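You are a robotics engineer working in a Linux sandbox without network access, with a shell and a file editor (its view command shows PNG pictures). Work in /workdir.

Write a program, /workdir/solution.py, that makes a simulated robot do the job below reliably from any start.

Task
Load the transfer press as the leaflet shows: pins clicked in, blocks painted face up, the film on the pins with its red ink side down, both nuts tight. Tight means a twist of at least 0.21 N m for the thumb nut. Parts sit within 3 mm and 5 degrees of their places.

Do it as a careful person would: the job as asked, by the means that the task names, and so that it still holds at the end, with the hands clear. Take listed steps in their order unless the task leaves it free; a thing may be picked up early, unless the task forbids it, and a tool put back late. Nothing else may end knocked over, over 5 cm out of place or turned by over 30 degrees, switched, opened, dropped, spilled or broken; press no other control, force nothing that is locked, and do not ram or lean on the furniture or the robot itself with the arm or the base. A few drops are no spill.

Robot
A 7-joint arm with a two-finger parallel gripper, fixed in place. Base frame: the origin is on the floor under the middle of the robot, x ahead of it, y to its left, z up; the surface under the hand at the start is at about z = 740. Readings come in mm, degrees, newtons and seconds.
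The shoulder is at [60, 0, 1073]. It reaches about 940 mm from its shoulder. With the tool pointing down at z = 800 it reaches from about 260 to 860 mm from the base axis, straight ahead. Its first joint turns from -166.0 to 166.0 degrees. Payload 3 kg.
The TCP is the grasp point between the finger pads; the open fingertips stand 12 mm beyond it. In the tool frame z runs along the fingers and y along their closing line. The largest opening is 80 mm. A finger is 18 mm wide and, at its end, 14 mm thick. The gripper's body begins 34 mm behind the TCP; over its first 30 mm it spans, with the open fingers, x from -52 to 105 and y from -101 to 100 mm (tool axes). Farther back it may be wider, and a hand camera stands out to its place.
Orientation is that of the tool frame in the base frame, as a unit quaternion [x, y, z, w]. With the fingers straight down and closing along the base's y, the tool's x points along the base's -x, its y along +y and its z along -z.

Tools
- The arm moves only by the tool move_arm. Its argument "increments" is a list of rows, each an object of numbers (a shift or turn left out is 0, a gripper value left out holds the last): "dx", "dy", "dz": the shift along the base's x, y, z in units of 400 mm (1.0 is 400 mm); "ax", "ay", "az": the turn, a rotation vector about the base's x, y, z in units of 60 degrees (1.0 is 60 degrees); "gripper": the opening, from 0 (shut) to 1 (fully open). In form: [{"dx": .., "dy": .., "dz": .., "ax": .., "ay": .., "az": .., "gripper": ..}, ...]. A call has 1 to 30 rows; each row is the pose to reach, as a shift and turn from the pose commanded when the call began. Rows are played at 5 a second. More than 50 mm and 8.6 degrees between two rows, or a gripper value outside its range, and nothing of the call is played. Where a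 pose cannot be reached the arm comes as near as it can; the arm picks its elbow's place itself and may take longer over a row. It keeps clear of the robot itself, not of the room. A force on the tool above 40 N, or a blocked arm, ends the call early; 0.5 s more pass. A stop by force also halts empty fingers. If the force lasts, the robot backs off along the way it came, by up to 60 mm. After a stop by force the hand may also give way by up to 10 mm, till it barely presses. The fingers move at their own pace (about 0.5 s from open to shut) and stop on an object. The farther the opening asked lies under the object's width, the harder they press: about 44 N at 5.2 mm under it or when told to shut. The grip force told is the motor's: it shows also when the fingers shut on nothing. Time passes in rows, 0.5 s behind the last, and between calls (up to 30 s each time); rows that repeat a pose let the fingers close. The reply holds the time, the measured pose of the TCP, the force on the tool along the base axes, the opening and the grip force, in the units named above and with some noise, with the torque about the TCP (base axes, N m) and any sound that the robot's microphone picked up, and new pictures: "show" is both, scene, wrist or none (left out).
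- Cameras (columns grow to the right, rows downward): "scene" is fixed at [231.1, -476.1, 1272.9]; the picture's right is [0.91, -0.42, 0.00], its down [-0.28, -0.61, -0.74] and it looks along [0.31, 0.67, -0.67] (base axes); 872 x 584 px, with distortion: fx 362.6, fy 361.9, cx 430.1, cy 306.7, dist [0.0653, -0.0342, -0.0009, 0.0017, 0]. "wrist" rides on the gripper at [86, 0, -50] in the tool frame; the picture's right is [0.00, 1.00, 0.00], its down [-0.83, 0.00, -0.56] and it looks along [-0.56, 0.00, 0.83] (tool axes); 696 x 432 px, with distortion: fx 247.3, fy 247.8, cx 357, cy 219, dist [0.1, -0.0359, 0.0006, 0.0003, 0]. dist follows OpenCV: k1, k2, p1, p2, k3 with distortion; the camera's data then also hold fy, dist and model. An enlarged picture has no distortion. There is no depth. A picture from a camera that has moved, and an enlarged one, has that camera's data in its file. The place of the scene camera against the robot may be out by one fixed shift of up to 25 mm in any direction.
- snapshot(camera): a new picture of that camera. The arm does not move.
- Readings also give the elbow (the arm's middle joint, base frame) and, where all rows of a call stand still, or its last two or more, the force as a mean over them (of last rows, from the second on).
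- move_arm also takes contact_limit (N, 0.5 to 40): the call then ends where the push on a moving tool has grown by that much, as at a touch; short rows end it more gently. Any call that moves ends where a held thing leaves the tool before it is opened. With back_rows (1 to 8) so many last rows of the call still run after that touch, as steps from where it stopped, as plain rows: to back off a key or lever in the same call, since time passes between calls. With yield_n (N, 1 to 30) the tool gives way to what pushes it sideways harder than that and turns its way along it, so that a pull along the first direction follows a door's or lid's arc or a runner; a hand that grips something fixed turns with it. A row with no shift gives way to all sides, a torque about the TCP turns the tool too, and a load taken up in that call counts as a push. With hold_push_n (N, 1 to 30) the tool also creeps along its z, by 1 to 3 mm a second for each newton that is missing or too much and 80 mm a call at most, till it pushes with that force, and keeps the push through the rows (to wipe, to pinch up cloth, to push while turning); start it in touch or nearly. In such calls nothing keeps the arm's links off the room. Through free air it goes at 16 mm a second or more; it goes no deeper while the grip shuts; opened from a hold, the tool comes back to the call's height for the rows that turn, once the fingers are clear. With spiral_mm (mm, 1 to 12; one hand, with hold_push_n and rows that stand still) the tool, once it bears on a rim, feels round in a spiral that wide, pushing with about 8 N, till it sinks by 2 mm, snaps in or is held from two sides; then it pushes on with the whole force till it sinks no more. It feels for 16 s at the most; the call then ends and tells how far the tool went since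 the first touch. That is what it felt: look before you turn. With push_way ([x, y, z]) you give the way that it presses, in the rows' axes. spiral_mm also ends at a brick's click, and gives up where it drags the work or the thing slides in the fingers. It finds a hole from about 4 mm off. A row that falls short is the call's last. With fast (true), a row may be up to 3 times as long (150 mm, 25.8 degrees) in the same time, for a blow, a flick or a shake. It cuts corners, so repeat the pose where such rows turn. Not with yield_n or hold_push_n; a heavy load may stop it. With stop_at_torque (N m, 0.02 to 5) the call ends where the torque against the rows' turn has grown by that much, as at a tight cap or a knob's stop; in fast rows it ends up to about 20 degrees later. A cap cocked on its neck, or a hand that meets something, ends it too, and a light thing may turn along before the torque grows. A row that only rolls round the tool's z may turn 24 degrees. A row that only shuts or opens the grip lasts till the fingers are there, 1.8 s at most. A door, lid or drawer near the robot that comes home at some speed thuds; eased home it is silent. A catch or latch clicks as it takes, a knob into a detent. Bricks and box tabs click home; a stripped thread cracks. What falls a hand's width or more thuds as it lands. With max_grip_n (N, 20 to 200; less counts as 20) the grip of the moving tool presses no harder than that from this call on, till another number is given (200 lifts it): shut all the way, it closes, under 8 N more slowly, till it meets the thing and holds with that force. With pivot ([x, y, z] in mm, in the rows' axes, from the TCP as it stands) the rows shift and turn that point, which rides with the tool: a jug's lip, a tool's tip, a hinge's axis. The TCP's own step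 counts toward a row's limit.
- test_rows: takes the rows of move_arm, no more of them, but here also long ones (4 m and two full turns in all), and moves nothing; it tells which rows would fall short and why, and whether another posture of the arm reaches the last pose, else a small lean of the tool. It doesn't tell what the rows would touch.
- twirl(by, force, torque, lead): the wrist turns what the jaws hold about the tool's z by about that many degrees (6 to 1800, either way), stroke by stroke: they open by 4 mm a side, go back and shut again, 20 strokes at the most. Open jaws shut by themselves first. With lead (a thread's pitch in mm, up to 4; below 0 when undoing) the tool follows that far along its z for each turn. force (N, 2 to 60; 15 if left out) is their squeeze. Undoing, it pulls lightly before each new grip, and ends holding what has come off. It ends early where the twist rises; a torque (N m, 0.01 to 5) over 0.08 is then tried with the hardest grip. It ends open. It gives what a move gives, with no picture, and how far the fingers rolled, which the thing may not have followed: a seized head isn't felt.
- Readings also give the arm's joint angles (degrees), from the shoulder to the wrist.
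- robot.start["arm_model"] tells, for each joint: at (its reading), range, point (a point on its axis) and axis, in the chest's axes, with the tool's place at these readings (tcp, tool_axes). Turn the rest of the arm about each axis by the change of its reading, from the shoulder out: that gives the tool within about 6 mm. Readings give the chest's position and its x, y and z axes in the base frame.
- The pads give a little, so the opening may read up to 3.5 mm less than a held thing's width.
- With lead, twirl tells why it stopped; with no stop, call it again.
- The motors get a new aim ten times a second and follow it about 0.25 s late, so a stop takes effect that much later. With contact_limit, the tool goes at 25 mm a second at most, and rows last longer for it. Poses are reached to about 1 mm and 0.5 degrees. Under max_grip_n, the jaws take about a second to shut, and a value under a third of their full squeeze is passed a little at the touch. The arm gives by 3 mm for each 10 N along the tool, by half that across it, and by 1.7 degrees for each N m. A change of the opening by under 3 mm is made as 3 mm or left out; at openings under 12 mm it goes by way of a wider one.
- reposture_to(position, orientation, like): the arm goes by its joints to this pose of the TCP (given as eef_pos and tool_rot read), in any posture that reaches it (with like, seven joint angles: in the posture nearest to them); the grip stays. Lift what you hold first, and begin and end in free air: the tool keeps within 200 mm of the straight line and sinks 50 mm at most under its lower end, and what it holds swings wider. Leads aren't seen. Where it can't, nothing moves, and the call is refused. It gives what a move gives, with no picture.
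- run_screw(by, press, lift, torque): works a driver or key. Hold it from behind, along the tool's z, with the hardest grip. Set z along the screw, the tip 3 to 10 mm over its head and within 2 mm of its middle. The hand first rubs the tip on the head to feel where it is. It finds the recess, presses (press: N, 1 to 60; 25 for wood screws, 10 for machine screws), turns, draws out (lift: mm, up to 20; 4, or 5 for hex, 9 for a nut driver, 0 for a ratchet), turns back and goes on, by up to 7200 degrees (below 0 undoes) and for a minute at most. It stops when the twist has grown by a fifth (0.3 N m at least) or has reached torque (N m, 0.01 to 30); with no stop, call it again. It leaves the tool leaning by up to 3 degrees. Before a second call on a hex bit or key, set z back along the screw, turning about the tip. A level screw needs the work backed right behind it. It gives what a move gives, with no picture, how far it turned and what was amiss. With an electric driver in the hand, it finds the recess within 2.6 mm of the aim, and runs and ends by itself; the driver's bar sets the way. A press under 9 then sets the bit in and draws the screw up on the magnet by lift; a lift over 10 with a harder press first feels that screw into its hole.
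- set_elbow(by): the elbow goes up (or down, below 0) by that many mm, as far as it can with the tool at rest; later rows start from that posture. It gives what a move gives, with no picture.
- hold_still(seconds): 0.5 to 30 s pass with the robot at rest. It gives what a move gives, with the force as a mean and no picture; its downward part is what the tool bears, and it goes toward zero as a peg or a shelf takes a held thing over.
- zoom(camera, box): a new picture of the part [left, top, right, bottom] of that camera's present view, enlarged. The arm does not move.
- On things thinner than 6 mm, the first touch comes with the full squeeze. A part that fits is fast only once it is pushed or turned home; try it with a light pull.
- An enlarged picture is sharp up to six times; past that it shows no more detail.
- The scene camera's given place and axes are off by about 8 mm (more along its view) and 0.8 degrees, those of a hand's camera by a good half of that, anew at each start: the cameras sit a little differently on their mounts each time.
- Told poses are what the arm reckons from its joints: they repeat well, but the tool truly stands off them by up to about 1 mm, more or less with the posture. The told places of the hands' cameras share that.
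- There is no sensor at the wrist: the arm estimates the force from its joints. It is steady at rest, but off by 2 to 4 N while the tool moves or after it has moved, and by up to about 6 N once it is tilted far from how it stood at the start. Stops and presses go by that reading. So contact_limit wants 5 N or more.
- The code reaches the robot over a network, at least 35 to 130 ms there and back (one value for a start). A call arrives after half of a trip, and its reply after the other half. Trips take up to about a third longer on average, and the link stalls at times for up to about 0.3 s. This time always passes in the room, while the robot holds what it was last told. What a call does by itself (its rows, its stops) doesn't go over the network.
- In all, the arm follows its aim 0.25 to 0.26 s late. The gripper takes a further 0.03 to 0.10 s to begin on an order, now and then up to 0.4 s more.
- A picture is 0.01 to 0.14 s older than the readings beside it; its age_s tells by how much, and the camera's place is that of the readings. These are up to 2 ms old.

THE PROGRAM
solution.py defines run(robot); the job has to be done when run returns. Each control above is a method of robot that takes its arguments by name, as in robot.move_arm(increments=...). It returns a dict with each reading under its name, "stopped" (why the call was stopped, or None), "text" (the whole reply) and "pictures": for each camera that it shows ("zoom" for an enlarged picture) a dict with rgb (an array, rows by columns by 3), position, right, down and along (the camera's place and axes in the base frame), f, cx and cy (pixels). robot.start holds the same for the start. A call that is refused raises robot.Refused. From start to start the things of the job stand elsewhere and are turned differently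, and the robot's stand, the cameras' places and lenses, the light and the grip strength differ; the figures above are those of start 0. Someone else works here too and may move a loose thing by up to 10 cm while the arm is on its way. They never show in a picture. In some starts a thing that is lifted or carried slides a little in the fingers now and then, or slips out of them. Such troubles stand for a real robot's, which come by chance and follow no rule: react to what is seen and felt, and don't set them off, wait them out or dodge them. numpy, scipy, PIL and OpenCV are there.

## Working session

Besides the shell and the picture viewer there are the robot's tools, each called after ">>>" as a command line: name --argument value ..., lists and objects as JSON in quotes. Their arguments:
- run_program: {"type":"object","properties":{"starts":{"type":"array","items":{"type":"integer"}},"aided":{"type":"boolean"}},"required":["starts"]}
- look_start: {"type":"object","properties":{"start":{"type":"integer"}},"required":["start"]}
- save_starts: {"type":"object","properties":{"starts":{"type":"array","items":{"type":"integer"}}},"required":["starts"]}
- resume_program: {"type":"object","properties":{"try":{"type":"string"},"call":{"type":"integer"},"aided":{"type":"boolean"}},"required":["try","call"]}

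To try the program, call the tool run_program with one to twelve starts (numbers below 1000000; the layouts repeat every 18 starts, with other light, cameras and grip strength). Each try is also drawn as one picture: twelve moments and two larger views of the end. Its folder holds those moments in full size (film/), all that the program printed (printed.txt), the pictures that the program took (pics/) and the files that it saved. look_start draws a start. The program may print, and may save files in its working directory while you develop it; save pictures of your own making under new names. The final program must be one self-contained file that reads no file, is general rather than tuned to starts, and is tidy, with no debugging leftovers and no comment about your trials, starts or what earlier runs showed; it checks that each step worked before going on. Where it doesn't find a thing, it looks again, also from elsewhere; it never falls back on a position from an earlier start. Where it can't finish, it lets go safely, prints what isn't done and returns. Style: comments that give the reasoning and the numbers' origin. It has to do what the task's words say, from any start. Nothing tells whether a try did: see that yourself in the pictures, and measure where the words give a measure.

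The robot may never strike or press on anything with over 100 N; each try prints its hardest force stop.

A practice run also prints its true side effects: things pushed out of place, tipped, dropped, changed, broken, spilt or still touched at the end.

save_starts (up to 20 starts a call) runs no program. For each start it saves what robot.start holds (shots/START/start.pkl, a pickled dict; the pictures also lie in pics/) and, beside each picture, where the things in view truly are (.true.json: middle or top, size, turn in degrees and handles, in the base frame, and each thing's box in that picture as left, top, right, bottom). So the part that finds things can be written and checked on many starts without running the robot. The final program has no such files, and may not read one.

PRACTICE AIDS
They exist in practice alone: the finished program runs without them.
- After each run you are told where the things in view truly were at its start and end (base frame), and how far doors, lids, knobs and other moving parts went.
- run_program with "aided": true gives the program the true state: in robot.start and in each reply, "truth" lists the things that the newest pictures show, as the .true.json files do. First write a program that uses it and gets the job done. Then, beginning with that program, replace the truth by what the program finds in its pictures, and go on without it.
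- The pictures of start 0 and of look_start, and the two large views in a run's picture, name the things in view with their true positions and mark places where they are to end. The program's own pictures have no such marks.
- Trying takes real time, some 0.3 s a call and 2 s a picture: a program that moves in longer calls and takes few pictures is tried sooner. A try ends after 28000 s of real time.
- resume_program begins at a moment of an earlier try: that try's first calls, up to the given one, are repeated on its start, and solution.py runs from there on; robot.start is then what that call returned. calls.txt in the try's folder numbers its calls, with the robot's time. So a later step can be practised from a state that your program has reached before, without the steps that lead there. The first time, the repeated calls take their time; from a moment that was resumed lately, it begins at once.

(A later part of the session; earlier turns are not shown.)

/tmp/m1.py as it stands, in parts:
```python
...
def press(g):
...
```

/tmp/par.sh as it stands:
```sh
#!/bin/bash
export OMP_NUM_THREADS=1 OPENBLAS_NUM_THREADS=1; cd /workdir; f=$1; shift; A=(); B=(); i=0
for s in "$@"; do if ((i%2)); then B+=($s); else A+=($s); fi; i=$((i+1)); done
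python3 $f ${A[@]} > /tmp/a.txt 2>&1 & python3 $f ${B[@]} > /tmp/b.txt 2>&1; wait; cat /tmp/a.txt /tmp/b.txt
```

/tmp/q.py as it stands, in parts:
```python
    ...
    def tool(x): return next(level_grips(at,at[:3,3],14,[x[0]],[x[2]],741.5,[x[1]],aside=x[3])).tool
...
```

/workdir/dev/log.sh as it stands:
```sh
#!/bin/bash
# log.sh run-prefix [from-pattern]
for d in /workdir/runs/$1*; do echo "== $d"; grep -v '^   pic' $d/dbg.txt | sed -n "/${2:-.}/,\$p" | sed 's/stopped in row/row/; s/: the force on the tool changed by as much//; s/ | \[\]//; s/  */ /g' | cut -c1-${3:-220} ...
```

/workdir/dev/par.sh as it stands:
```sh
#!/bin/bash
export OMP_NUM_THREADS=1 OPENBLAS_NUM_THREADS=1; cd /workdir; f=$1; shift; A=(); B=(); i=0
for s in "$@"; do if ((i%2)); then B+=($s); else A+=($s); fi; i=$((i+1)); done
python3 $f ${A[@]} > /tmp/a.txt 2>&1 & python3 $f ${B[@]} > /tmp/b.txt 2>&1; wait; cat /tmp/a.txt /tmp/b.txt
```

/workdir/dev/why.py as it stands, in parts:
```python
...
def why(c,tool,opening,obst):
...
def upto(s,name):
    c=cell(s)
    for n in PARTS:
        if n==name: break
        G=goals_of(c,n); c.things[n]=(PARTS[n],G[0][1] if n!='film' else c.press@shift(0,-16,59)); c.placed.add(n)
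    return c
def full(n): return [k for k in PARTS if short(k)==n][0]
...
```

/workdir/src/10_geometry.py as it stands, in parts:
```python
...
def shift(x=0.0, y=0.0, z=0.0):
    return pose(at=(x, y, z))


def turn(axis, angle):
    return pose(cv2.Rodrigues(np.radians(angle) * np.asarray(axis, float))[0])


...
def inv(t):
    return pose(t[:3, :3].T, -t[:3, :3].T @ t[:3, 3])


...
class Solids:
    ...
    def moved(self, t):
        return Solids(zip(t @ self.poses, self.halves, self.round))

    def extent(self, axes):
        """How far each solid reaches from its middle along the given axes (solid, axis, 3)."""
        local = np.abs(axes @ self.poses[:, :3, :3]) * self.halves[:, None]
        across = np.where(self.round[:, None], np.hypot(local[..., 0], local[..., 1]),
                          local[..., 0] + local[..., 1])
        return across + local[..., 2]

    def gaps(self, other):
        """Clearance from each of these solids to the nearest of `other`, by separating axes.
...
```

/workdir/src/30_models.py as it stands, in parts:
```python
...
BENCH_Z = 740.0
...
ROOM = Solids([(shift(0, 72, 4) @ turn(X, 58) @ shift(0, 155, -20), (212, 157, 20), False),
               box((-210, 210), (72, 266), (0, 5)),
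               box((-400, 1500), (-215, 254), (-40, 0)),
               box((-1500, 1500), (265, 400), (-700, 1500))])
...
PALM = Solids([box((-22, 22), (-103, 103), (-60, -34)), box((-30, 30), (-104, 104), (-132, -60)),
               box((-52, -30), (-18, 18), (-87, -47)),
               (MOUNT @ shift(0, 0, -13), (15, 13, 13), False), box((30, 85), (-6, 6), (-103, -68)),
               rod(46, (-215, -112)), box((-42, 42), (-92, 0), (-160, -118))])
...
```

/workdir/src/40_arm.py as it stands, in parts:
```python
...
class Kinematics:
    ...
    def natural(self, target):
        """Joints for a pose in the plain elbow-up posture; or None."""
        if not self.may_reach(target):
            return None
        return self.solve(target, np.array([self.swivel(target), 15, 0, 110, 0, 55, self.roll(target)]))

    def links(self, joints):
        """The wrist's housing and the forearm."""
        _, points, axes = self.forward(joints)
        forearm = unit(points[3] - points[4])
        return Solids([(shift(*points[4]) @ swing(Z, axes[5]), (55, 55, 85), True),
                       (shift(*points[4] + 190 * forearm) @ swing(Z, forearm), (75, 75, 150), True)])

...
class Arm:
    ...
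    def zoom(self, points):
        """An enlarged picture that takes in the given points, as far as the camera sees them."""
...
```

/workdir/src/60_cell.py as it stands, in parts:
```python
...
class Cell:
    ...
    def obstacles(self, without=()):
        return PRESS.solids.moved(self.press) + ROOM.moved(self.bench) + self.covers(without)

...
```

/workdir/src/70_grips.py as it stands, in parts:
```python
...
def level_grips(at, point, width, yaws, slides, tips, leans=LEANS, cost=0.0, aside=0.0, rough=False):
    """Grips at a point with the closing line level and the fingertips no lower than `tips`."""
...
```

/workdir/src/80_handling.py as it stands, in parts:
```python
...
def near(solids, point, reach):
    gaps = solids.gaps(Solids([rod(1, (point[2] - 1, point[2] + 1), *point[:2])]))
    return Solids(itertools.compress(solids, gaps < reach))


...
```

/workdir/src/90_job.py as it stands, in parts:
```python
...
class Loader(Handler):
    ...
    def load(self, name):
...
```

```bash
cd /workdir; for s in 54 57 58 60 62 63 65 67 68 69 70 71; do echo "== $s: $(grep -c '^pick' runs/029_start$s/dbg.txt) picks"; grep 'TROUBLE' runs/029_start$s/dbg.txt | cut -c1-150; done; ls runs/029_start67; head -c 600 runs/029_start67/calls.txt
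```

```text
== 54: 15 picks
TROUBLE white block the white block is no longer where it was
== 57: 16 picks
== 58: 5 picks
TROUBLE first pin a move ended early (out of reach)
TROUBLE first pin a move ended early (out of reach)
TROUBLE first pin a move ended early (out of reach)
TROUBLE first pin a move ended early (out of reach)
TROUBLE first pin a move ended early (out of reach)
== 60: 14 picks
TROUBLE platen the platen is no longer where it was
== 62: 14 picks
== 63: 16 picks
TROUBLE second collar the fingers met something on the way to the second collar
TROUBLE second collar the fingers met something on the way to the second collar
TROUBLE second collar the fingers met something on the way to the second collar
TROUBLE second collar the fingers met something on the way to the second collar
TROUBLE second collar the fingers met something on the way to the second collar
== 65: 14 picks
TROUBLE second collar the second collar is nowhere in sight
TROUBLE second collar a pose is out of reach
TROUBLE second collar a pose is out of reach
TROUBLE second collar a pose is out of reach
TROUBLE second collar a pose is out of reach
== 67: 5 picks
TROUBLE second pin a move ended early (stopped in row 20: the held thing left the tool; the commanded pose is now the measured one)
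TROUBLE second pin the second pin is nowhere in sight
TROUBLE second pin the second pin is nowhere in sight
TROUBLE second pin the second pin is nowhere in sight
TROUBLE second pin the second pin is nowhere in sight
== 68: 14 picks
TROUBLE white block the white block is no longer where it was
== 69: 22 picks
TROUBLE first pin the first pin is no longer where it was
TROUBLE first pin a move ended early (stopped in row 4: the held thing left the tool; the commanded pose is now the measured one)
TROUBLE second pin a move ended early (stopped in row 21: the held thing left the tool; the commanded pose is now the measured one)
TROUBLE yellow block a move ended early (stopped in row 4: the held thing left the tool; the commanded pose is now the measured one)
== 70: 9 picks
TROUBLE film the film does not sit in its place
TROUBLE film there is no way to take hold of the film
TROUBLE film there is no way to take hold of the film
TROUBLE film there is no way to take hold of the film
TROUBLE film there is no way to take hold of the film
== 71: 10 picks
TROUBLE second pin a move ended early (stopped in row 7: the held thing left the tool; the commanded pose is now the measured one)
TROUBLE second pin a move ended early (stopped in row 18: the held thing left the tool; the commanded pose is now the measured one)
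TROUBLE white block a move ended early (stopped in row 11: the held thing left the tool; the commanded pose is now the measured one)
TROUBLE white block the white block is nowhere in sight
TROUBLE white block the white block is nowhere in sight
TROUBLE white block the white block is nowhere in sight
TROUBLE white block the white block is nowhere in sight
calls.txt
dbg.txt
film
film.png
h00.jpg
h01.jpg
h02.jpg
h03.jpg
h04.jpg
h05.jpg
h06.jpg
h07.jpg
h08.jpg
h09.jpg
h10.jpg
h100.jpg
h101.jpg
h102.jpg
h103.jpg
h104.jpg
h105.jpg
h106.jpg
h107.jpg
h108.jpg
h109.jpg
h11.jpg
h110.jpg
h111.jpg
h112.jpg
h113.jpg
h114.jpg
h115.jpg
h116.jpg
h117.jpg
h118.jpg
h119.jpg
h12.jpg
h120.jpg
h121.jpg
h122.jpg
h123.jpg
h124.jpg
h125.jpg
h126.jpg
h127.jpg
h128.jpg
h129.jpg
h13.jpg
h130.jpg
h131.jpg
h132.jpg
h133.jpg
h134.jpg
h135.jpg
h136.jpg
h137.jpg
h138.jpg
h139.jpg
h14.jpg
h140.jpg
h141.jpg
h142.jpg
h143.jpg
h144.jpg
h145.jpg
h146.jpg
h147.jpg
h148.jpg
h149.jpg
h15.jpg
h150.jpg
h151.jpg
h152.jpg
h153.jpg
h154.jpg
h155.jpg
h156.jpg
h157.jpg
h158.jpg
h159.jpg
h16.jpg
h160.jpg
h161.jpg
h162.jpg
h163.jpg
h164.jpg
h165.jpg
h166.jpg
h167.jpg
h168.jpg
h169.jpg
h17.jpg
h170.jpg
h171.jpg
h172.jpg
h173.jpg
h174.jpg
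h175.jpg
h176.jpg
h177.jpg
h178.jpg
h179.jpg
h18.jpg
h180.jpg
h181.jpg
h182.jpg
h183.jpg
h184.jpg
h185.jpg
h186.jpg
h187.jpg
h188.jpg
h189.jpg
h19.jpg
h190.jpg
h191.jpg
h192.jpg
h193.jpg
h194.jpg
h195.jpg
h196.jpg
h197.jpg
h198.jpg
h199.jpg
h20.jpg
h200.jpg
h201.jpg
h202.jpg
h203.jpg
h204.jpg
h205.jpg
h21.jpg
h22.jpg
h23.jpg
h24.jpg
h25.jpg
h26.jpg
h27.jpg
h28.jpg
h29.jpg
h30.jpg
h31.jpg
h32.jpg
h33.jpg
h34.jpg
h35.jpg
h36.jpg
h37.jpg
h38.jpg
h39.jpg
h40.jpg
h41.jpg
h42.jpg
h43.jpg
h44.jpg
h45.jpg
h46.jpg
h47.jpg
h48.jpg
h49.jpg
h50.jpg
h51.jpg
h52.jpg
h53.jpg
h54.jpg
h55.jpg
h56.jpg
h57.jpg
h58.jpg
h59.jpg
h60.jpg
h61.jpg
h62.jpg
h63.jpg
h64.jpg
h65.jpg
h66.jpg
h67.jpg
h68.jpg
h69.jpg
h70.jpg
h71.jpg
h72.jpg
h73.jpg
h74.jpg
h75.jpg
h76.jpg
h77.jpg
h78.jpg
h79.jpg
h80.jpg
h81.jpg
h82.jpg
h83.jpg
h84.jpg
h85.jpg
h86.jpg
h87.jpg
h88.jpg
h89.jpg
h90.jpg
h91.jpg
h92.jpg
h93.jpg
h94.jpg
h95.jpg
h96.jpg
h97.jpg
h98.jpg
h99.jpg
pics
printed.txt
solution.py
state_load_firstpin.pkl
state_survey.pkl
1 6.0 s move_arm
2 7.0 s hold_still
3 7.1 s zoom
4 10.2 s move_arm
5 11.2 s hold_still
6 11.3 s zoom
7 14.6 s move_arm
8 15.7 s hold_still
9 15.8 s zoom
10 18.3 s move_arm
11 19.4 s hold_still
12 19.4 s zoom
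13 23.5 s move_arm
14 24.6 s hold_still
15 24.6 s zoom
16 28.0 s move_arm
17 29.0 s hold_still
18 29.1 s zoom
19 35.0 s move_arm
20 36.0 s hold_still
21 36.1 s zoom
22 38.6 s move_arm
23 39.7 s hold_still
24 39.7 s zoom
25 42.0 s move_arm
26 43.1 s hold_still
27 43.2 s zoom
28 46.3 s move_arm
29 47.3 s hold_still
30 47.4 s zoom
31 52.6 s move_arm
32 53.6 s hold_still
33 53.7 s zoom
34 56.2
```

```bash
cd /workdir; cat runs/029_start67/printed.txt | cut -c1-300 | tail -12; tail -3 runs/029_start67/calls.txt; ls runs/029_start67/film; grep -n -i 'stop' runs/029_start67/dbg.txt | tail -3 | cut -c1-200
```

```text
Trouble with the second pin: a move ended early (stopped in row 20: the held thing left the tool; the commanded pose is now the measured one).
Trouble with the second pin: the second pin is nowhere in sight.
Trouble with the second pin: the second pin is nowhere in sight.
Trouble with the second pin: the second pin is nowhere in sight.
Trouble with the second pin: the second pin is nowhere in sight.
Stopped: the second pin is nowhere in sight. Not done: load the second pin, load the white block, load the yellow block, load the blue block, load the film, load the platen, load the first collar, load the second collar, load the first nut, load the second nut, run down the first nut, run down the s
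1297 2801.1 s move_arm
1298 2802.8 s move_arm
1299 2808.5 s move_arm
00_0s.png
01_47s.png
02_147s.png
03_251s.png
04_395s.png
05_614s.png
06_956s.png
07_1188s.png
08_1466s.png
09_1845s.png
10_2335s.png
11_2809s.png
106:  grip t432 tcp [123.57 -58.47  54.7 ] F [1.1 1.7 2.8] w 13.0 g 24.1 stop  | []
107:  lift t434 tcp [123.67 -58.57  69.8 ] F [-1.3  0.9 -1.4] w 13.0 g 23.9 stop  | []
108:TROUBLE second pin a move ended early (stopped in row 20: the held thing left the tool; the commanded pose is now the measured one)
```

View /workdir/runs/029_start67/film.png

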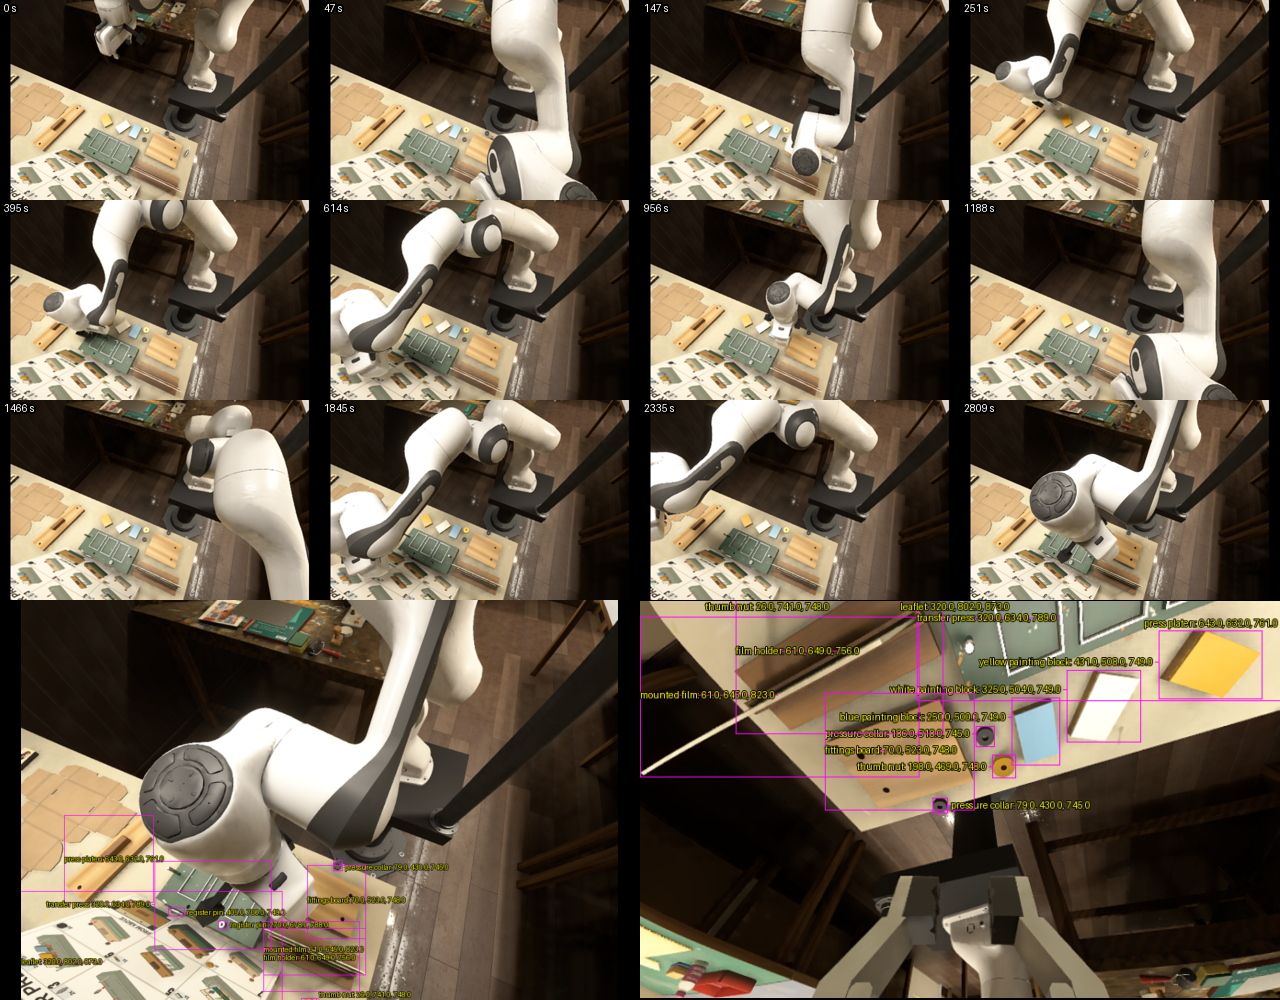

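```bash
cd /workdir; time python3 dev/why.py 7:2pin 12:1pin 12:2pin 11:2collar
```

```text
7:2pin [-337.6  112.7    7.   165.     1.    -0.3    0. ] base [410. 787.] press [569. 468.] 45 {'far': 13280, 'hit7': 484, 'hit12': 636, 'hit10': 62, 'hit9': 108, 'hit11': 616}
   ok suits 0 0 {}
12:1pin [-268.7  185.     7.  -123.9   -0.6   -0.8    0. ] base [511. 508.] press [568. 187.] 45 {'hit7': 6816, 'hit6': 2054, 'hit12': 2552, 'hit11': 1948, 'far': 716, 'hit8': 4, 'hit9': 966, 'links': 45, 'hit10': 82, 'hit3': 3}
   ok suits 0 0 {}
12:2pin [-326.9  110.4    7.    45.9    0.7    0.7    0. ] base [417. 497.] press [568. 187.] 45 {'ok': 4318, 'hit12': 2084, 'hit7': 4926, 'hit11': 1580, 'links': 728, 'hit9': 1302, 'hit6': 218, 'hit10': 30}
   ok suits 4318 593 {'up': 180, 'hit7': 60, 'hit6': 8, 'hit11': 3, 'hit10': 49, 'hit9': 12, 'far': 48}
11:2collar [-123.7 -184.6    5.    42.1    0.     0.     1. ] base [350. 144.] press [568. 187.] 45 {'ik45': 416, 'ok': 10802, 'ik': 1895, 'hit7': 1566, 'hit8': 295, 'hit6': 3202, 'hit9': 1349, 'hit10': 306, 'links': 36, 'hit3': 552, 'hit11': 1, 'hit4': 4, 'hit1': 11, 'hit0': 421}
   ok suits 10802 1036 {'ok': 360, 'up': 360}
real	4m40.905s
user	4m37.691s
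sys	0m0.638s
```

View /tmp/top.png

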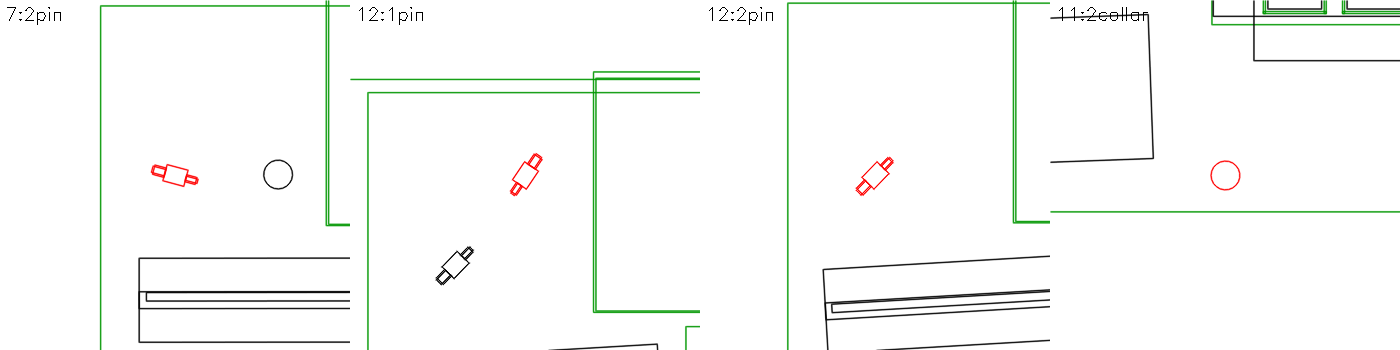

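>>> look_start --start 12

```text
clock: 0.0
eef_pos: [226.8, 354.8, 1008.6]
tool_rot: [0.0, 1.0, 0.0, 0.0]
force: [0.0, 0.0, 0.0]
ft_torque: [0.0, 0.0, 0.0]
width: 80.2
grasp_force: 0.0
joint angles: [63.6, -22.5, 1.2, 152.0, 0.6, 50.4, 64.3]
elbow: [39.0, -39.2, 1396.9]
chest position: [-0.1, 0.0, 1072.9]
chest axes: [[1.0, 0.0002, 0.0], [-0.0002, 1.0, 0.0], [0.0, 0.0, 1.0]]
pictures: runs/030_start12/pics/000_scene.png, runs/030_start12/pics/000_wrist.png
```

```bash
cd /workdir; ls runs/008_start12/pics | head -40; ls shots/12 shots/12/pics
```

```text
000_scene.json
000_scene.png
000_wrist.json
000_wrist.png
004_zoom.json
004_zoom.png
008_zoom.json
008_zoom.png
011_zoom.json
011_zoom.png
015_zoom.json
015_zoom.png
019_zoom.json
019_zoom.png
024_zoom.json
024_zoom.png
028_zoom.json
028_zoom.png
033_zoom.json
033_zoom.png
037_zoom.json
037_zoom.png
040_zoom.json
040_zoom.png
044_zoom.json
044_zoom.png
048_zoom.json
048_zoom.png
051_zoom.json
051_zoom.png
055_zoom.json
055_zoom.png
058_zoom.json
058_zoom.png
shots/12:
pics
start.pkl

shots/12/pics:
000_scene.json
000_scene.png
000_scene.true.json
000_wrist.json
000_wrist.png
000_wrist.true.json
```

```bash
cd /workdir; cat dev/mont.py; python3 -c "
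from PIL import Image
import glob
fs=['runs/030_start12/pics/000_scene.png','runs/030_start12/pics/000_wrist.png']+sorted(glob.glob('runs/008_start12/pics/*zoom.png'))[6:13]
ims=[Image.open(f).convert('RGB').resize((560,360)) for f in fs]
W=Image.new('RGB',(1680,1080))
for i,im in enumerate(ims): W.paste(im,(i%3*560,i//3*360))
W.save('/tmp/m.png')"
```

```text
import sys,glob
from PIL import Image
def mont(files,out,cols=2,w=696,rot=False):
    ims=[Image.open(f).convert('RGB') if isinstance(f,str) else Image.fromarray(f) for f in files]
    ims=[i.resize((w,int(i.height*w/i.width))) for i in ims]
    if rot: ims=[i.rotate(180) for i in ims]
    h=max(i.height for i in ims); rows=(len(ims)+cols-1)//cols
    W=Image.new('RGB',(cols*w,rows*h))
    for k,i in enumerate(ims): W.paste(i,((k%cols)*w,(k//cols)*h))
    W.save(out)
if __name__=='__main__':
    mont(sys.argv[4:],sys.argv[1],int(sys.argv[2]),abs(int(sys.argv[3])),int(sys.argv[3])<0)
```

View /tmp/m.png

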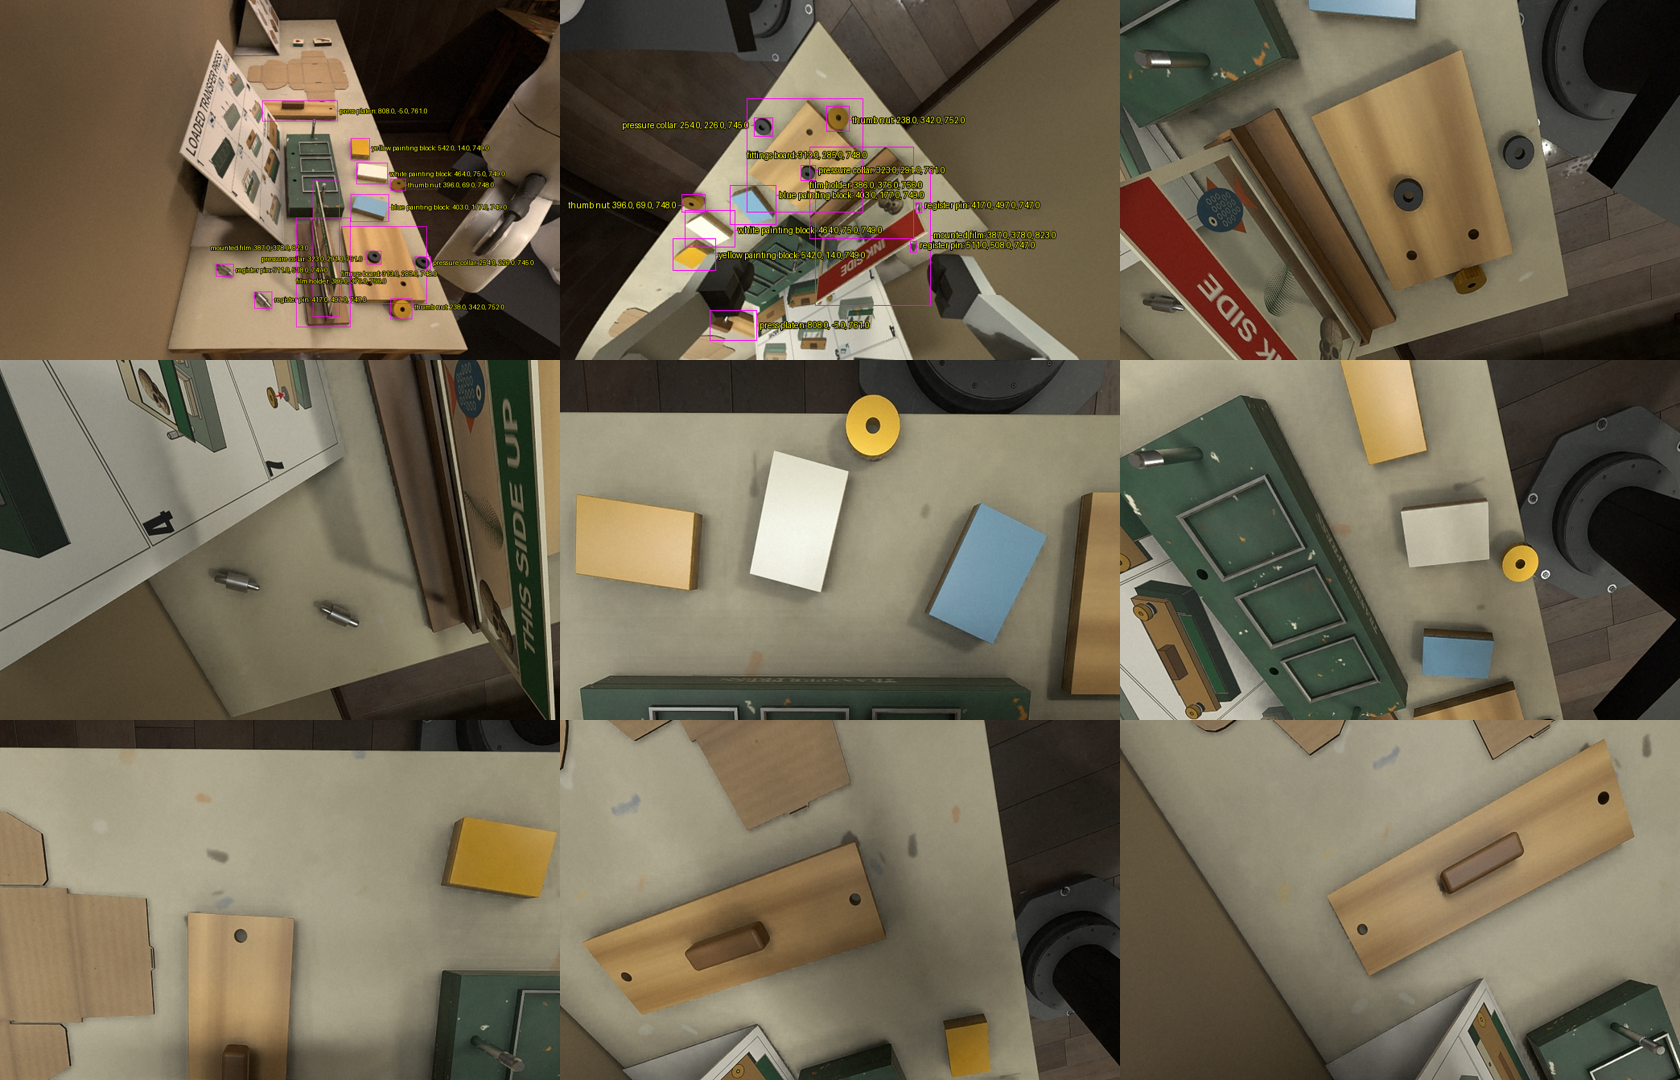

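```bash
cd /workdir; cat > /tmp/opt.py <<'E'
import sys; A=sys.argv[1:]; sys.argv=sys.argv[:1]
exec(open('dev/why.py').read())
from scipy.optimize import differential_evolution
for a in A:
    s,n,dy,thick=a.split(':'); n=full(n); c=upto(int(s),n); S,at=c.things[n]; thick=float(thick)
    ROOM.poses[0]=shift(0, 72, 4) @ turn(X, 58) @ shift(0, 155, -thick/2); ROOM.halves[0,2]=thick/2
    for k in ('holder','film'): c.things[k]=(c.things[k][0],shift(*-float(dy)*c.press[:3,1])@c.things[k][1])
    O=near(c.obstacles(without=[n]),at[:3,3],400); K=c.arm.kinematics; solids=S.solids.moved(at)
    def ev(x,verbose=False):
        yaw,lean,slide,aside=x; across=turn(Z,yaw+c.facing)[:3,1]
        width=2*max(np.abs((solids.poses[:,:3,3]-at[:3,3])@across)+solids.extent(np.tile(across,(len(solids.round),1,1)))[:,0])
        aside=aside*(75-width)/2
        g=next(level_grips(at,at[:3,3],width,[yaw+c.facing],(slide,),BENCH_Z+1.5,[lean],aside=aside))
        hand=PALM; gp=np.min([hand.moved(shift(z=r)@g.tool).gaps(O) for r in (0,30)],0)
        reach=800-np.linalg.norm(g.tool[:3,3]-210*g.tool[:3,2]-K.points[0]); m=min(gp.min(),reach); lk=None
        if m>-8:
            J=K.natural(g.tool); lk=-8 if J is None else K.links(J).gaps(O).min(); m=max(-8,min(m,lk))
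        if verbose: print(a,'clear %.1f'%m,'yaw(0=+y) %.0f lean %.0f slide %.1f aside %.1f width %.0f'%(yaw,lean,slide,aside,width),gp.round(),'reach %.0f'%reach,lk)
        return -m
    for lo in (-180,-90,0,90):
        r=differential_evolution(ev,[(lo,lo+90),(-30,45),(-6,6),(-1,1)],maxiter=25,popsize=8,seed=1,polish=False); ev(r.x,True)
E
dev/par.sh /tmp/opt.py 7:2pin:0:40 12:1pin:0:40 7:2pin:30:40 12:1pin:0:10
```

```text
7:2pin:0:40 clear -8.0 yaw(0=+y) -163 lean 19 slide -3.6 aside -8.1 width 37 [25. 20. 21. 66. 91.  5. -1.] reach -7 -8
7:2pin:0:40 clear -8.6 yaw(0=+y) -4 lean -21 slide -5.7 aside 14.8 width 40 [34. 12. 71. -8. -9. -8. -9.] reach -6 None
7:2pin:0:40 clear -8.0 yaw(0=+y) 33 lean -20 slide 0.6 aside -9.8 width 31 [ 9. -3. 71. -8.  6. 14. 21.] reach -5 -8
7:2pin:0:40 clear -8.0 yaw(0=+y) 168 lean 23 slide -4.6 aside 7.9 width 40 [15.  1. 18. 70. 87. -6.  2.] reach -3 -8
7:2pin:30:40 clear -8.0 yaw(0=+y) -156 lean 25 slide -5.2 aside -9.7 width 35 [24. 20. 37. 78. 91. 17.  6.] reach 13 -45.807402111539865
7:2pin:30:40 clear -8.0 yaw(0=+y) -18 lean -21 slide -3.2 aside -9.0 width 40 [23. 17. 67. -1. 10. 19.  1.] reach -4 -8
7:2pin:30:40 clear -8.0 yaw(0=+y) 6 lean -21 slide -3.1 aside 1.0 width 39 [21. 23. 67. -1. 10. 22. 30.] reach 3 -8
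7:2pin:30:40 clear -8.0 yaw(0=+y) 179 lean 18 slide -0.6 aside 16.6 width 40 [ 6.  5. 44. 65. 84. 33. 39.] reach -5 -8
12:1pin:0:40 clear -4.6 yaw(0=+y) -90 lean -4 slide -4.8 aside -19.4 width 36 [-4. -5. 13. 52. 68. 23. 27.] reach 130 31.782370187336156
12:1pin:0:40 clear 3.3 yaw(0=+y) -63 lean -10 slide -5.9 aside -24.8 width 25 [ 4.  3.  4. 30. 55. 23. 22.] reach 150 3.630974981164428
12:1pin:0:40 clear -4.6 yaw(0=+y) 90 lean 45 slide 2.2 aside 19.4 width 36 [-4. -5. 14. 21. 46. 53.  7.] reach 93 15.100356685571853
12:1pin:0:40 clear -1.4 yaw(0=+y) 95 lean 45 slide 5.7 aside 20.0 width 35 [-1. -1. 14. 21. 47. 62. 14.] reach 107 0.4367150195077727
12:1pin:0:10 clear 1.0 yaw(0=+y) -138 lean -0 slide 2.3 aside -17.3 width 40 [ 8.  1. 20.  1. 27. 22. 40.] reach 124 21.31455799256315
12:1pin:0:10 clear 3.0 yaw(0=+y) -63 lean -10 slide -5.5 aside -24.5 width 25 [ 3.  3.  8. 29. 55. 23. 22.] reach 150 3.1758381161070446
12:1pin:0:10 clear -4.6 yaw(0=+y) 90 lean 33 slide 3.6 aside 19.4 width 36 [-4. -5. 28.  2. 26. 53.  7.] reach 107 4.74380600233782
12:1pin:0:10 clear 1.4 yaw(0=+y) 118 lean 11 slide 5.8 aside 21.7 width 25 [ 2.  2. 38. 13.  2. 25. 12.] reach 149 1.4310183655872493
```

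```bash
cd /workdir; dev/log.sh 029_start58 CHECKPOINT 260 | grep -v '^lump\|^inspect\|^ ' | head -24; grep -h REPOSTURE runs/029*/dbg.txt | wc -l; for d in runs/029*; do echo -n "$(grep -c REPOSTURE $d/dbg.txt) "; done; python3 - <<'E'
import pickle,numpy as np
np.set_printoptions(precision=0,suppress=True,linewidth=200)
for s in range(18):
    P,th=pickle.load(open(f'dev/things{s}.pkl','rb')); I=np.linalg.inv(P)
    print(s,'base',I[:2,3],'sh',(I@[60,0,0,1])[:2],'facing',round(np.degrees(np.arctan2(P[1,1],P[0,1]))),end=' | ' if s%2==0 else '\n')
E
```

```text
== /workdir/runs/029_start58
CHECKPOINT survey call 71
pick first pin [-285.05 150.43 7.13 32.88 0.84 0.54 0. ] tool [-285.05 150.43 14.43 -147.12 0. 0. -1. ] cost 0.0 open 25.0 
REPOSTURE [-294.33 123.89 97.6 70.01 -0.03 -0.08 -1. ] [ 27.4 66.4 35.1 55.5 -31.9 71.3 -147.8] [-285.05 150.43 44.43 -147.12 0. 0. -1. ] [45.58 70.7 0.01 47.41 -0.01 61.87 57.62]
TROUBLE first pin a move ended early (out of reach)
pick first pin [-285.09 150.15 6.9 32.88 0.84 0.54 0. ] tool [-285.09 150.15 14.2 -147.12 0. 0. -1. ] cost 0.0 open 25.0 
REPOSTURE [-295.11 124.53 97.9 70.22 -0.03 -0.08 -1. ] [ 29.5 65.2 31.1 55.6 -28.3 70.4 -149.1] [-285.09 150.15 44.2 -147.12 0. 0. -1. ] [45.58 70.61 0.01 47.62 -0.01 61.76 57.63]
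TROUBLE first pin a move ended early (out of reach)
pick first pin [-285.06 150.16 6.88 32.86 0.84 0.54 0. ] tool [-285.06 150.16 14.18 -147.14 0. 0. -1. ] cost 0.0 open 25.0 
REPOSTURE [-295.25 123.68 97.5 69.89 -0.03 -0.08 -1. ] [ 35.5 62. 18.8 57.3 -16.2 67.5 -152.9] [-285.06 150.16 44.18 -147.14 0. 0. -1. ] [45.58 70.61 0.01 47.6 -0.01 61.76 57.63]
TROUBLE first pin a move ended early (out of reach)
pick first pin [-284.87 150.22 6.89 33.03 0.84 0.55 0. ] tool [-284.87 150.22 14.19 -146.97 0. 0. -1. ] cost 0.0 open 25.0 
REPOSTURE [-294.62 123.61 97.7 69.89 -0.03 -0.08 -1. ] [ 33.9 62.5 21.6 57. -18.8 68. -152. ] [-284.87 150.22 44.19 -146.97 0. 0. -1. ] [45.57 70.64 0.01 47.56 -0.01 61.78 57.46]
TROUBLE first pin a move ended early (out of reach)
pick first pin [-285.01 150.31 7.12 32.86 0.84 0.54 0. ] tool [-285.01 150.31 14.42 -147.14 0. 0. -1. ] cost 0.0 open 25.0 
REPOSTURE [-293.98 124.38 97.4 70. -0.03 -0.08 -1. ] [ 31.7 64. 26.4 56. -23.6 69.4 -150.5] [-285.01 150.31 44.42 -147.14 0. 0. -1. ] [45.58 70.65 0.01 47.5 -0.01 61.83 57.64]
TROUBLE first pin a move ended early (out of reach)
6
0 0 5 0 0 0 1 0 0 0 0 0 0 base [-226. -581.] sh [-183. -539.] facing 46 | 1 base [-319. -584.] sh [-259. -584.] facing 90
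2 base [-320. -634.] sh [-278. -592.] facing 45 | 3 base [-271. -585.] sh [-228. -542.] facing 45
4 base [-313. -689.] sh [-271. -646.] facing 44 | 5 base [-267. -585.] sh [-225. -543.] facing 45
6 base [-269. -684.] sh [-227. -641.] facing 45 | 7 base [ -70. -734.] sh [ -28. -691.] facing 45
8 base [-320. -534.] sh [-260. -534.] facing 90 | 9 base [  30. -634.] sh [  72. -592.] facing 45
10 base [-229. -631.] sh [-186. -589.] facing 46 | 11 base [-269. -534.] sh [-227. -492.] facing 45
12 base [-266. -536.] sh [-224. -493.] facing 45 | 13 base [-324. -633.] sh [-264. -633.] facing 90
14 base [-318. -735.] sh [-258. -735.] facing 90 | 15 base [-179. -632.] sh [-136. -590.] facing 46
16 base [  29. -634.] sh [  72. -592.] facing 45 | 17 base [-219. -534.] sh [-177. -492.] facing 45
```

```bash
cd /workdir; dev/log.sh 029_start63 CHECKPOINT 170 | grep -v '^lump\|^inspect\|^review\|^verify\|^press seen\|^left\|^held\|^CHECKPOINT\|^confirm\| push\|^DONE' | awk 'NR<=24 || /collar/ || /grip t/' | head -64;  python3 - <<'E'
import pickle,numpy as np
np.set_printoptions(precision=0,suppress=True,linewidth=200)
d=pickle.load(open('runs/029_start63/state_survey.pkl','rb')); I=np.linalg.inv(d['press'])
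for k,(s,a) in d['things'].items(): r=I@a; print(k,r[:3,3],round(np.degrees(np.arctan2(r[1,0],r[0,0]))),end='; ')
E
```

```text
== /workdir/runs/029_start63
pick first pin [-313.25 -183.47 6.97 164.86 -0.97 0.26 0. ] tool [-319.18 -178.1 14.27 47.86 0. 0. -1. ] cost 30.5 open 65.14 rough
 lower t233 tcp [-317.99 -178.34 13.7 ] F [ 0. -1.5 -0.4] w 65.0 g 0.2 stop 
 grip t240 tcp [-318.35 -177.85 14.2 ] F [ 0.4 -1.3 -1.1] w 6.7 g 43.7 stop 
 lift t241 tcp [-318.2 -177.85 29.2 ] F [ 0.1 -1.6 -3. ] w 6.7 g 43.9 stop 
put down first pin [ 195. -170. 7. 120. -0.5 0.87 0. ] tool [ 195. -170. 14.3 3. 0. -0. -1. ] 32.42
 lower t256 tcp [ 195.59 -169.48 14.8 ] F [ 0. -0.4 0.9] w 6.4 g 43.9 stop row 15 
pick first pin [ 174.83 -170.41 6.96 -176.95 -1. -0.05 0. ] tool [ 174.83 -170.41 15.63 3.05 0.17 0.01 -0.98] cost 3.33 open 25.0 
 lower t363 tcp [ 175.29 -170.53 15.4 ] F [ 0.3 -1.8 -1.7] w 24.6 g 0.1 stop 
 grip t364 tcp [ 175.22 -170.6 15.3 ] F [ 0.1 -2. -1.7] w 12.8 g 44.3 stop 
 lift t366 tcp [ 175.79 -171.16 30.3 ] F [-0.3 -1.5 -2.4] w 12.8 g 44.0 stop 
put down first pin [-123. -47. 47. -110. -0.34 -0.94 0. ] tool [-123. -47. 55.67 70. 0.06 0.16 -0.98] 34.01
 lower t380 tcp [-122.52 -45.91 54.9 ] F [ 0.6 -2. -0.1] w 12.8 g 44.0 stop row 15 
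pick first pin [-123.03 -45.96 47.02 -109.93 -0.34 -0.94 0. ] tool [-126.78 -56.3 54.95 70.07 0.31 0.86 -0.41] cost 22.0 open 25.0 
 lower t425 tcp [-125.99 -56.31 54.1 ] F [-0.9 -2.8 1. ] w 25.0 g 0.0 stop 
 grip t426 tcp [-125.99 -56.31 54. ] F [-0.9 -2.8 1. ] w 12.8 g 44.1 stop 
 lift t427 tcp [-125.71 -56.87 69. ] F [-1.3 -3.7 -2.2] w 12.8 g 43.6 stop 
 lower t447 tcp [-51.1 36.69 67.4 ] F [-0.3 -2.1 0.5] w 12.8 g 43.6 stop row 13 
pick second pin [-369.56 -126.4 6.99 -48.07 0.67 -0.74 0. ] tool [-369.56 -126.4 15.66 -48.07 -0.12 0.13 -0.98] cost 3.33 open 25.0 
 lower t507 tcp [-370.21 -126.47 15.7 ] F [-0.7 -0.8 -1.7] w 25.0 g 0.1 stop 
 grip t508 tcp [-370.21 -126.47 15.6 ] F [-0.8 -0.7 -1.8] w 12.5 g 44.0 stop 
 lift t509 tcp [-369.5 -126.61 31. ] F [ 0.2 -0.8 -3.4] w 12.5 g 44.1 stop 
put down second pin [-123. -47. 47. -110. -0.34 -0.94 0. ] tool [-123. -47. 55.67 -110. 0.06 0.16 -0.98] 33.72
 lower t524 tcp [-122.8 -47.61 55.6 ] F [-0.5 -1. -0.1] w 12.5 g 44.3 stop row 15 
 grip t558 tcp [-123.44 -58.71 55.4 ] F [-0.6 -3. 0.7] w 12.8 g 43.7 stop 
 grip t608 tcp [ 31.43 -121.41 24.1 ] F [-1.9 -0.4 -0.4] w 69.1 g 43.5 stop 
 grip t677 tcp [ 132.62 -116.89 20.5 ] F [ 0.1 -1.5 -0.5] w 69.1 g 44.5 stop 
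 grip t716 tcp [ -64.25 -133.71 23.5 ] F [ 1.3 -3.6 0.3] w 44.2 g 43.9 stop 
 grip t761 tcp [-314.8 13.35 146.4 ] F [ 0.2 -3.3 1.5] w 1.3 g 44.1 stop 
 grip t814 tcp [301.77 -19.09 34.4 ] F [ 0.4 -2.3 3. ] w 19.8 g 44.1 stop 
pick first collar [-264.62 -193.57 5.05 40.45 0. 0. 1. ] tool [-264.62 -193.57 14.35 -75.04 0. 0. -1. ] cost 0.0 open 35.0 
 grip t863 tcp [-264.83 -193.09 14.9 ] F [ 0.2 -3.9 -0.2] w 22.7 g 43.8 stop 
pick second collar [-136.2 -151.06 11.98 141.44 -0.78 0.62 0. ] tool [-136.2 -151.06 16.35 60.44 0.14 0.25 -0.96] cost 23.17 open 24.63 rough
TROUBLE second collar the fingers met something on the way to the second collar
pick second collar [-136.15 -151.29 11.97 141.59 -0.78 0.62 0. ] tool [-136.15 -151.29 16.34 60.59 0.14 0.25 -0.96] cost 23.17 open 24.63 rough
TROUBLE second collar the fingers met something on the way to the second collar
pick second collar [-136.36 -151. 11.97 141.63 -0.78 0.62 0. ] tool [-136.36 -151. 16.34 60.63 0.14 0.25 -0.96] cost 23.17 open 24.63 rough
TROUBLE second collar the fingers met something on the way to the second collar
pick second collar [-136.18 -151. 11.97 141.57 -0.78 0.62 0. ] tool [-136.18 -151. 16.35 60.57 0.14 0.25 -0.96] cost 23.17 open 24.63 rough
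TROUBLE second collar the fingers met something on the way to the second collar
pick second collar [-136.29 -150.88 11.92 141.46 -0.78 0.62 0. ] tool [-136.29 -150.88 16.29 60.46 0.14 0.25 -0.96] cost 23.17 open 24.63 rough
TROUBLE second collar the fingers met something on the way to the second collar
platen [302. -21.  21.] 80; board [-250. -110.    8.] 180; holder [-275.   11.   16.] 3; film [-275.   14.   83.] 3; yellow block [ 133. -117.    9.] 112; white block [  26. -120.    9.] 173; blue block [ -62. -144.    9.] -175; first nut [-308.   90.    8.] 42; first collar [-264. -193.    5.] 45; second nut [ -99. -178.    8.] 46; second collar [-157. -171.   12.] -177; first pin [-313. -184.    7.] 165; second pin [-370. -127.    7.] -48; 
```

```bash
cd /workdir; dev/log.sh 029_start70 'CHECKPOINT load_blue' 200 | head -16; grep -n 'pic' runs/029_start70/dbg.txt | sed -n '$p'; ls runs/029_start70/pics | grep png | tail -22 | tr '\n' ' '; grep CHECKPOINT runs/029_start67/dbg.txt runs/029_start58/dbg.txt; awk '$2>430 && $2<455' runs/029_start67/calls.txt | tr '\n' ';'
```

```text
== /workdir/runs/029_start70
CHECKPOINT load_blueblock call 349
film 0.91 [-258.75 12.33 83.18 2.03 -0.04 1. -0.04]
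holder 0.89 [-258.39 9.89 15.98 2.07 0. 0. 1. ] 121.64 31.23
pick film [-258.75 12.33 83.18 2.03 -0.04 1. -0.04] tool [-298.87 13.63 146.09 3.46 0.5 -0.02 -0.86] cost 0.0 open 22 
confirm film 0.98 0.19 [-0.13 -0.13 0.01]
 lower t653 tcp [-298.61 13.35 146. ] F [-0.1 -0.3 -0.2] w 21.8 g 0.1 stop 
 grip t654 tcp [-298.54 13.57 145.9 ] F [ 0.3 0.2 -0.1] w 1.6 g 22.8 stop 
 lift t656 tcp [-298.75 14.2 175.9 ] F [ 0.2 -0.8 -2.1] w 1.6 g 22.5 stop 
film plan [ 0. -13.06 84.54 -0. 0. 0.31 0.95] [-40. -72.98 104.01 -28.77 0.5 0.82 -0.27]
 lower t668 tcp [-39.74 -72.83 105.2 ] F [-0.2 -2.5 -0.8] w 1.6 g 22.8 stop 
left 0.96
review 0.91 [-0.63 -0.21 0.1 0.01]
verify film 0.98 [-2.72 0.31 0.46] -1.06
TROUBLE film the film does not sit in its place
film 0.27 [-227.09 10.77 82.95 2.62 -0.05 1. 0.03]
215:   pic 52
332_zoom.png 346_zoom.png 357_zoom.png 360_zoom.png 364_zoom.png 377_zoom.png 389_zoom.png 392_zoom.png 396_zoom.png 426_zoom.png 431_zoom.png 434_zoom.png 437_zoom.png 441_zoom.png 444_zoom.png 447_zoom.png 451_zoom.png 454_zoom.png 457_zoom.png 462_zoom.png 465_zoom.png 468_zoom.png runs/029_start67/dbg.txt:CHECKPOINT survey call 64
runs/029_start67/dbg.txt:CHECKPOINT load_firstpin call 178
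runs/029_start58/dbg.txt:CHECKPOINT survey call 71
229 431.2 s move_arm;230 432.4 s move_arm;231 433.8 s move_arm;232 435.9 s move_arm;233 440.2 s move_arm;234 441.4 s move_arm;235 443.2 s move_arm;236 445.5 s move_arm;237 446.5 s hold_still;238 446.6 s zoom;239 448.6 s move_arm;240 452.2 s move_arm;241 453.0 s move_arm;242 454.1 s hold_still;243 454.1 s zoom;
```

```bash
cd /workdir; grep -h 'verify film' runs/02[679]*/dbg.txt | cut -c1-80; echo; grep -h '^held' runs/02[679]*/dbg.txt | python3 -c "
import sys,re,numpy as np
for l in sys.stdin:
    v=[float(x) for x in re.findall(r'-?\d+\.?\d*',l.replace('first','').replace('second',''))]
    if np.linalg.norm(v[-3:])>2 or np.linalg.norm(v[-6:-3])>3 or v[0]<.5: print(l.strip()[:110])"; dev/log.sh 026_start39 'pick film' 200 | head -12
```

```text
verify film 0.97 [ 2.01 -0.3  -0.06] 0.97
verify film 0.98 [ 1.57 -0.12  0.1 ] 0.51
verify film 0.12 [-1.53 -1.58  0.  ] 0.02
verify film 0.98 [ 1.25 -0.19  0.26] 0.56
verify film 0.98 [ 1.94 -0.18  0.18] 0.88
verify film 0.98 [ 2.05 -0.2   0.18] 1.18
verify film 0.98 [1.45 0.02 0.31] 0.89
verify film 0.98 [ 1.95 -0.19  0.05] 1.08
verify film 0.98 [1.58 0.54 0.18] 0.87
verify film 0.98 [ 2.1  -0.12 -0.15] 1.04
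verify film 0.98 [-1.62  0.02  0.06] -0.92
verify film 0.98 [ 1.94 -0.1   0.2 ] 0.82
verify film 0.98 [ 2.07 -0.12  0.1 ] 0.95
verify film 0.98 [ 1.84 -0.11  0.19] 0.9
verify film 0.98 [-2.72  0.31  0.46] -1.06

held second collar 0.74 28 [-0.    2.89 -0.  ] [-2.3   0.06  1.68]
held second pin 0.88 1 [ 0.2  -8.11 -0.07] [-0.88  0.59  0.62]
held white block 0.84 28 [ 0.37 -6.29 -0.27] [-1.29  0.45  4.4 ]
held platen 0.7 28 [0.19 0.41 0.02] [-4.1   0.18  0.75]
held first collar 0.7 28 [ 0.04 -7.17  0.  ] [ 4.    0.17 -4.83]
held first collar 0.81 28 [0.   9.18 0.  ] [-3.8   0.21  5.44]
== /workdir/runs/026_start39
pick film [-271.81 17.99 83.02 0.03 -0. 1. -0.04] tool [-231.84 20.66 145.98 178.64 -0.5 -0.04 -0.87] cost 0.0 open 22 
confirm film 0.92 0.2 [ 1.1 -0.4 0.01]
 lower t2422 tcp [-230.91 21.07 145.7 ] F [0.8 0.1 0.5] w 22.3 g 0.0 stop 
 grip t2423 tcp [-231.12 20.86 145.7 ] F [0.1 0.4 0.6] w 1.4 g 44.5 stop 
 lift t2425 tcp [-230.98 21.57 175.2 ] F [ 2.4 -0.3 -0.5] w 0.8 g 44.7 stop 
film plan [ 0. -13.06 84.54 0. -0. 0.31 0.95] [ 40. -72.98 104.01 -151.23 -0.5 0.82 -0.27]
 lower t2438 tcp [ 39.69 -72.23 104.6 ] F [2.7 0.8 1.7] w 1.0 g 44.0 stop 
left 0.28
review 0.91 [-0.17 -0.12 -0.05 0.02]
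verify film 0.12 [-1.53 -1.58 0. ] 0.02
TROUBLE film the film does not sit in its place
```

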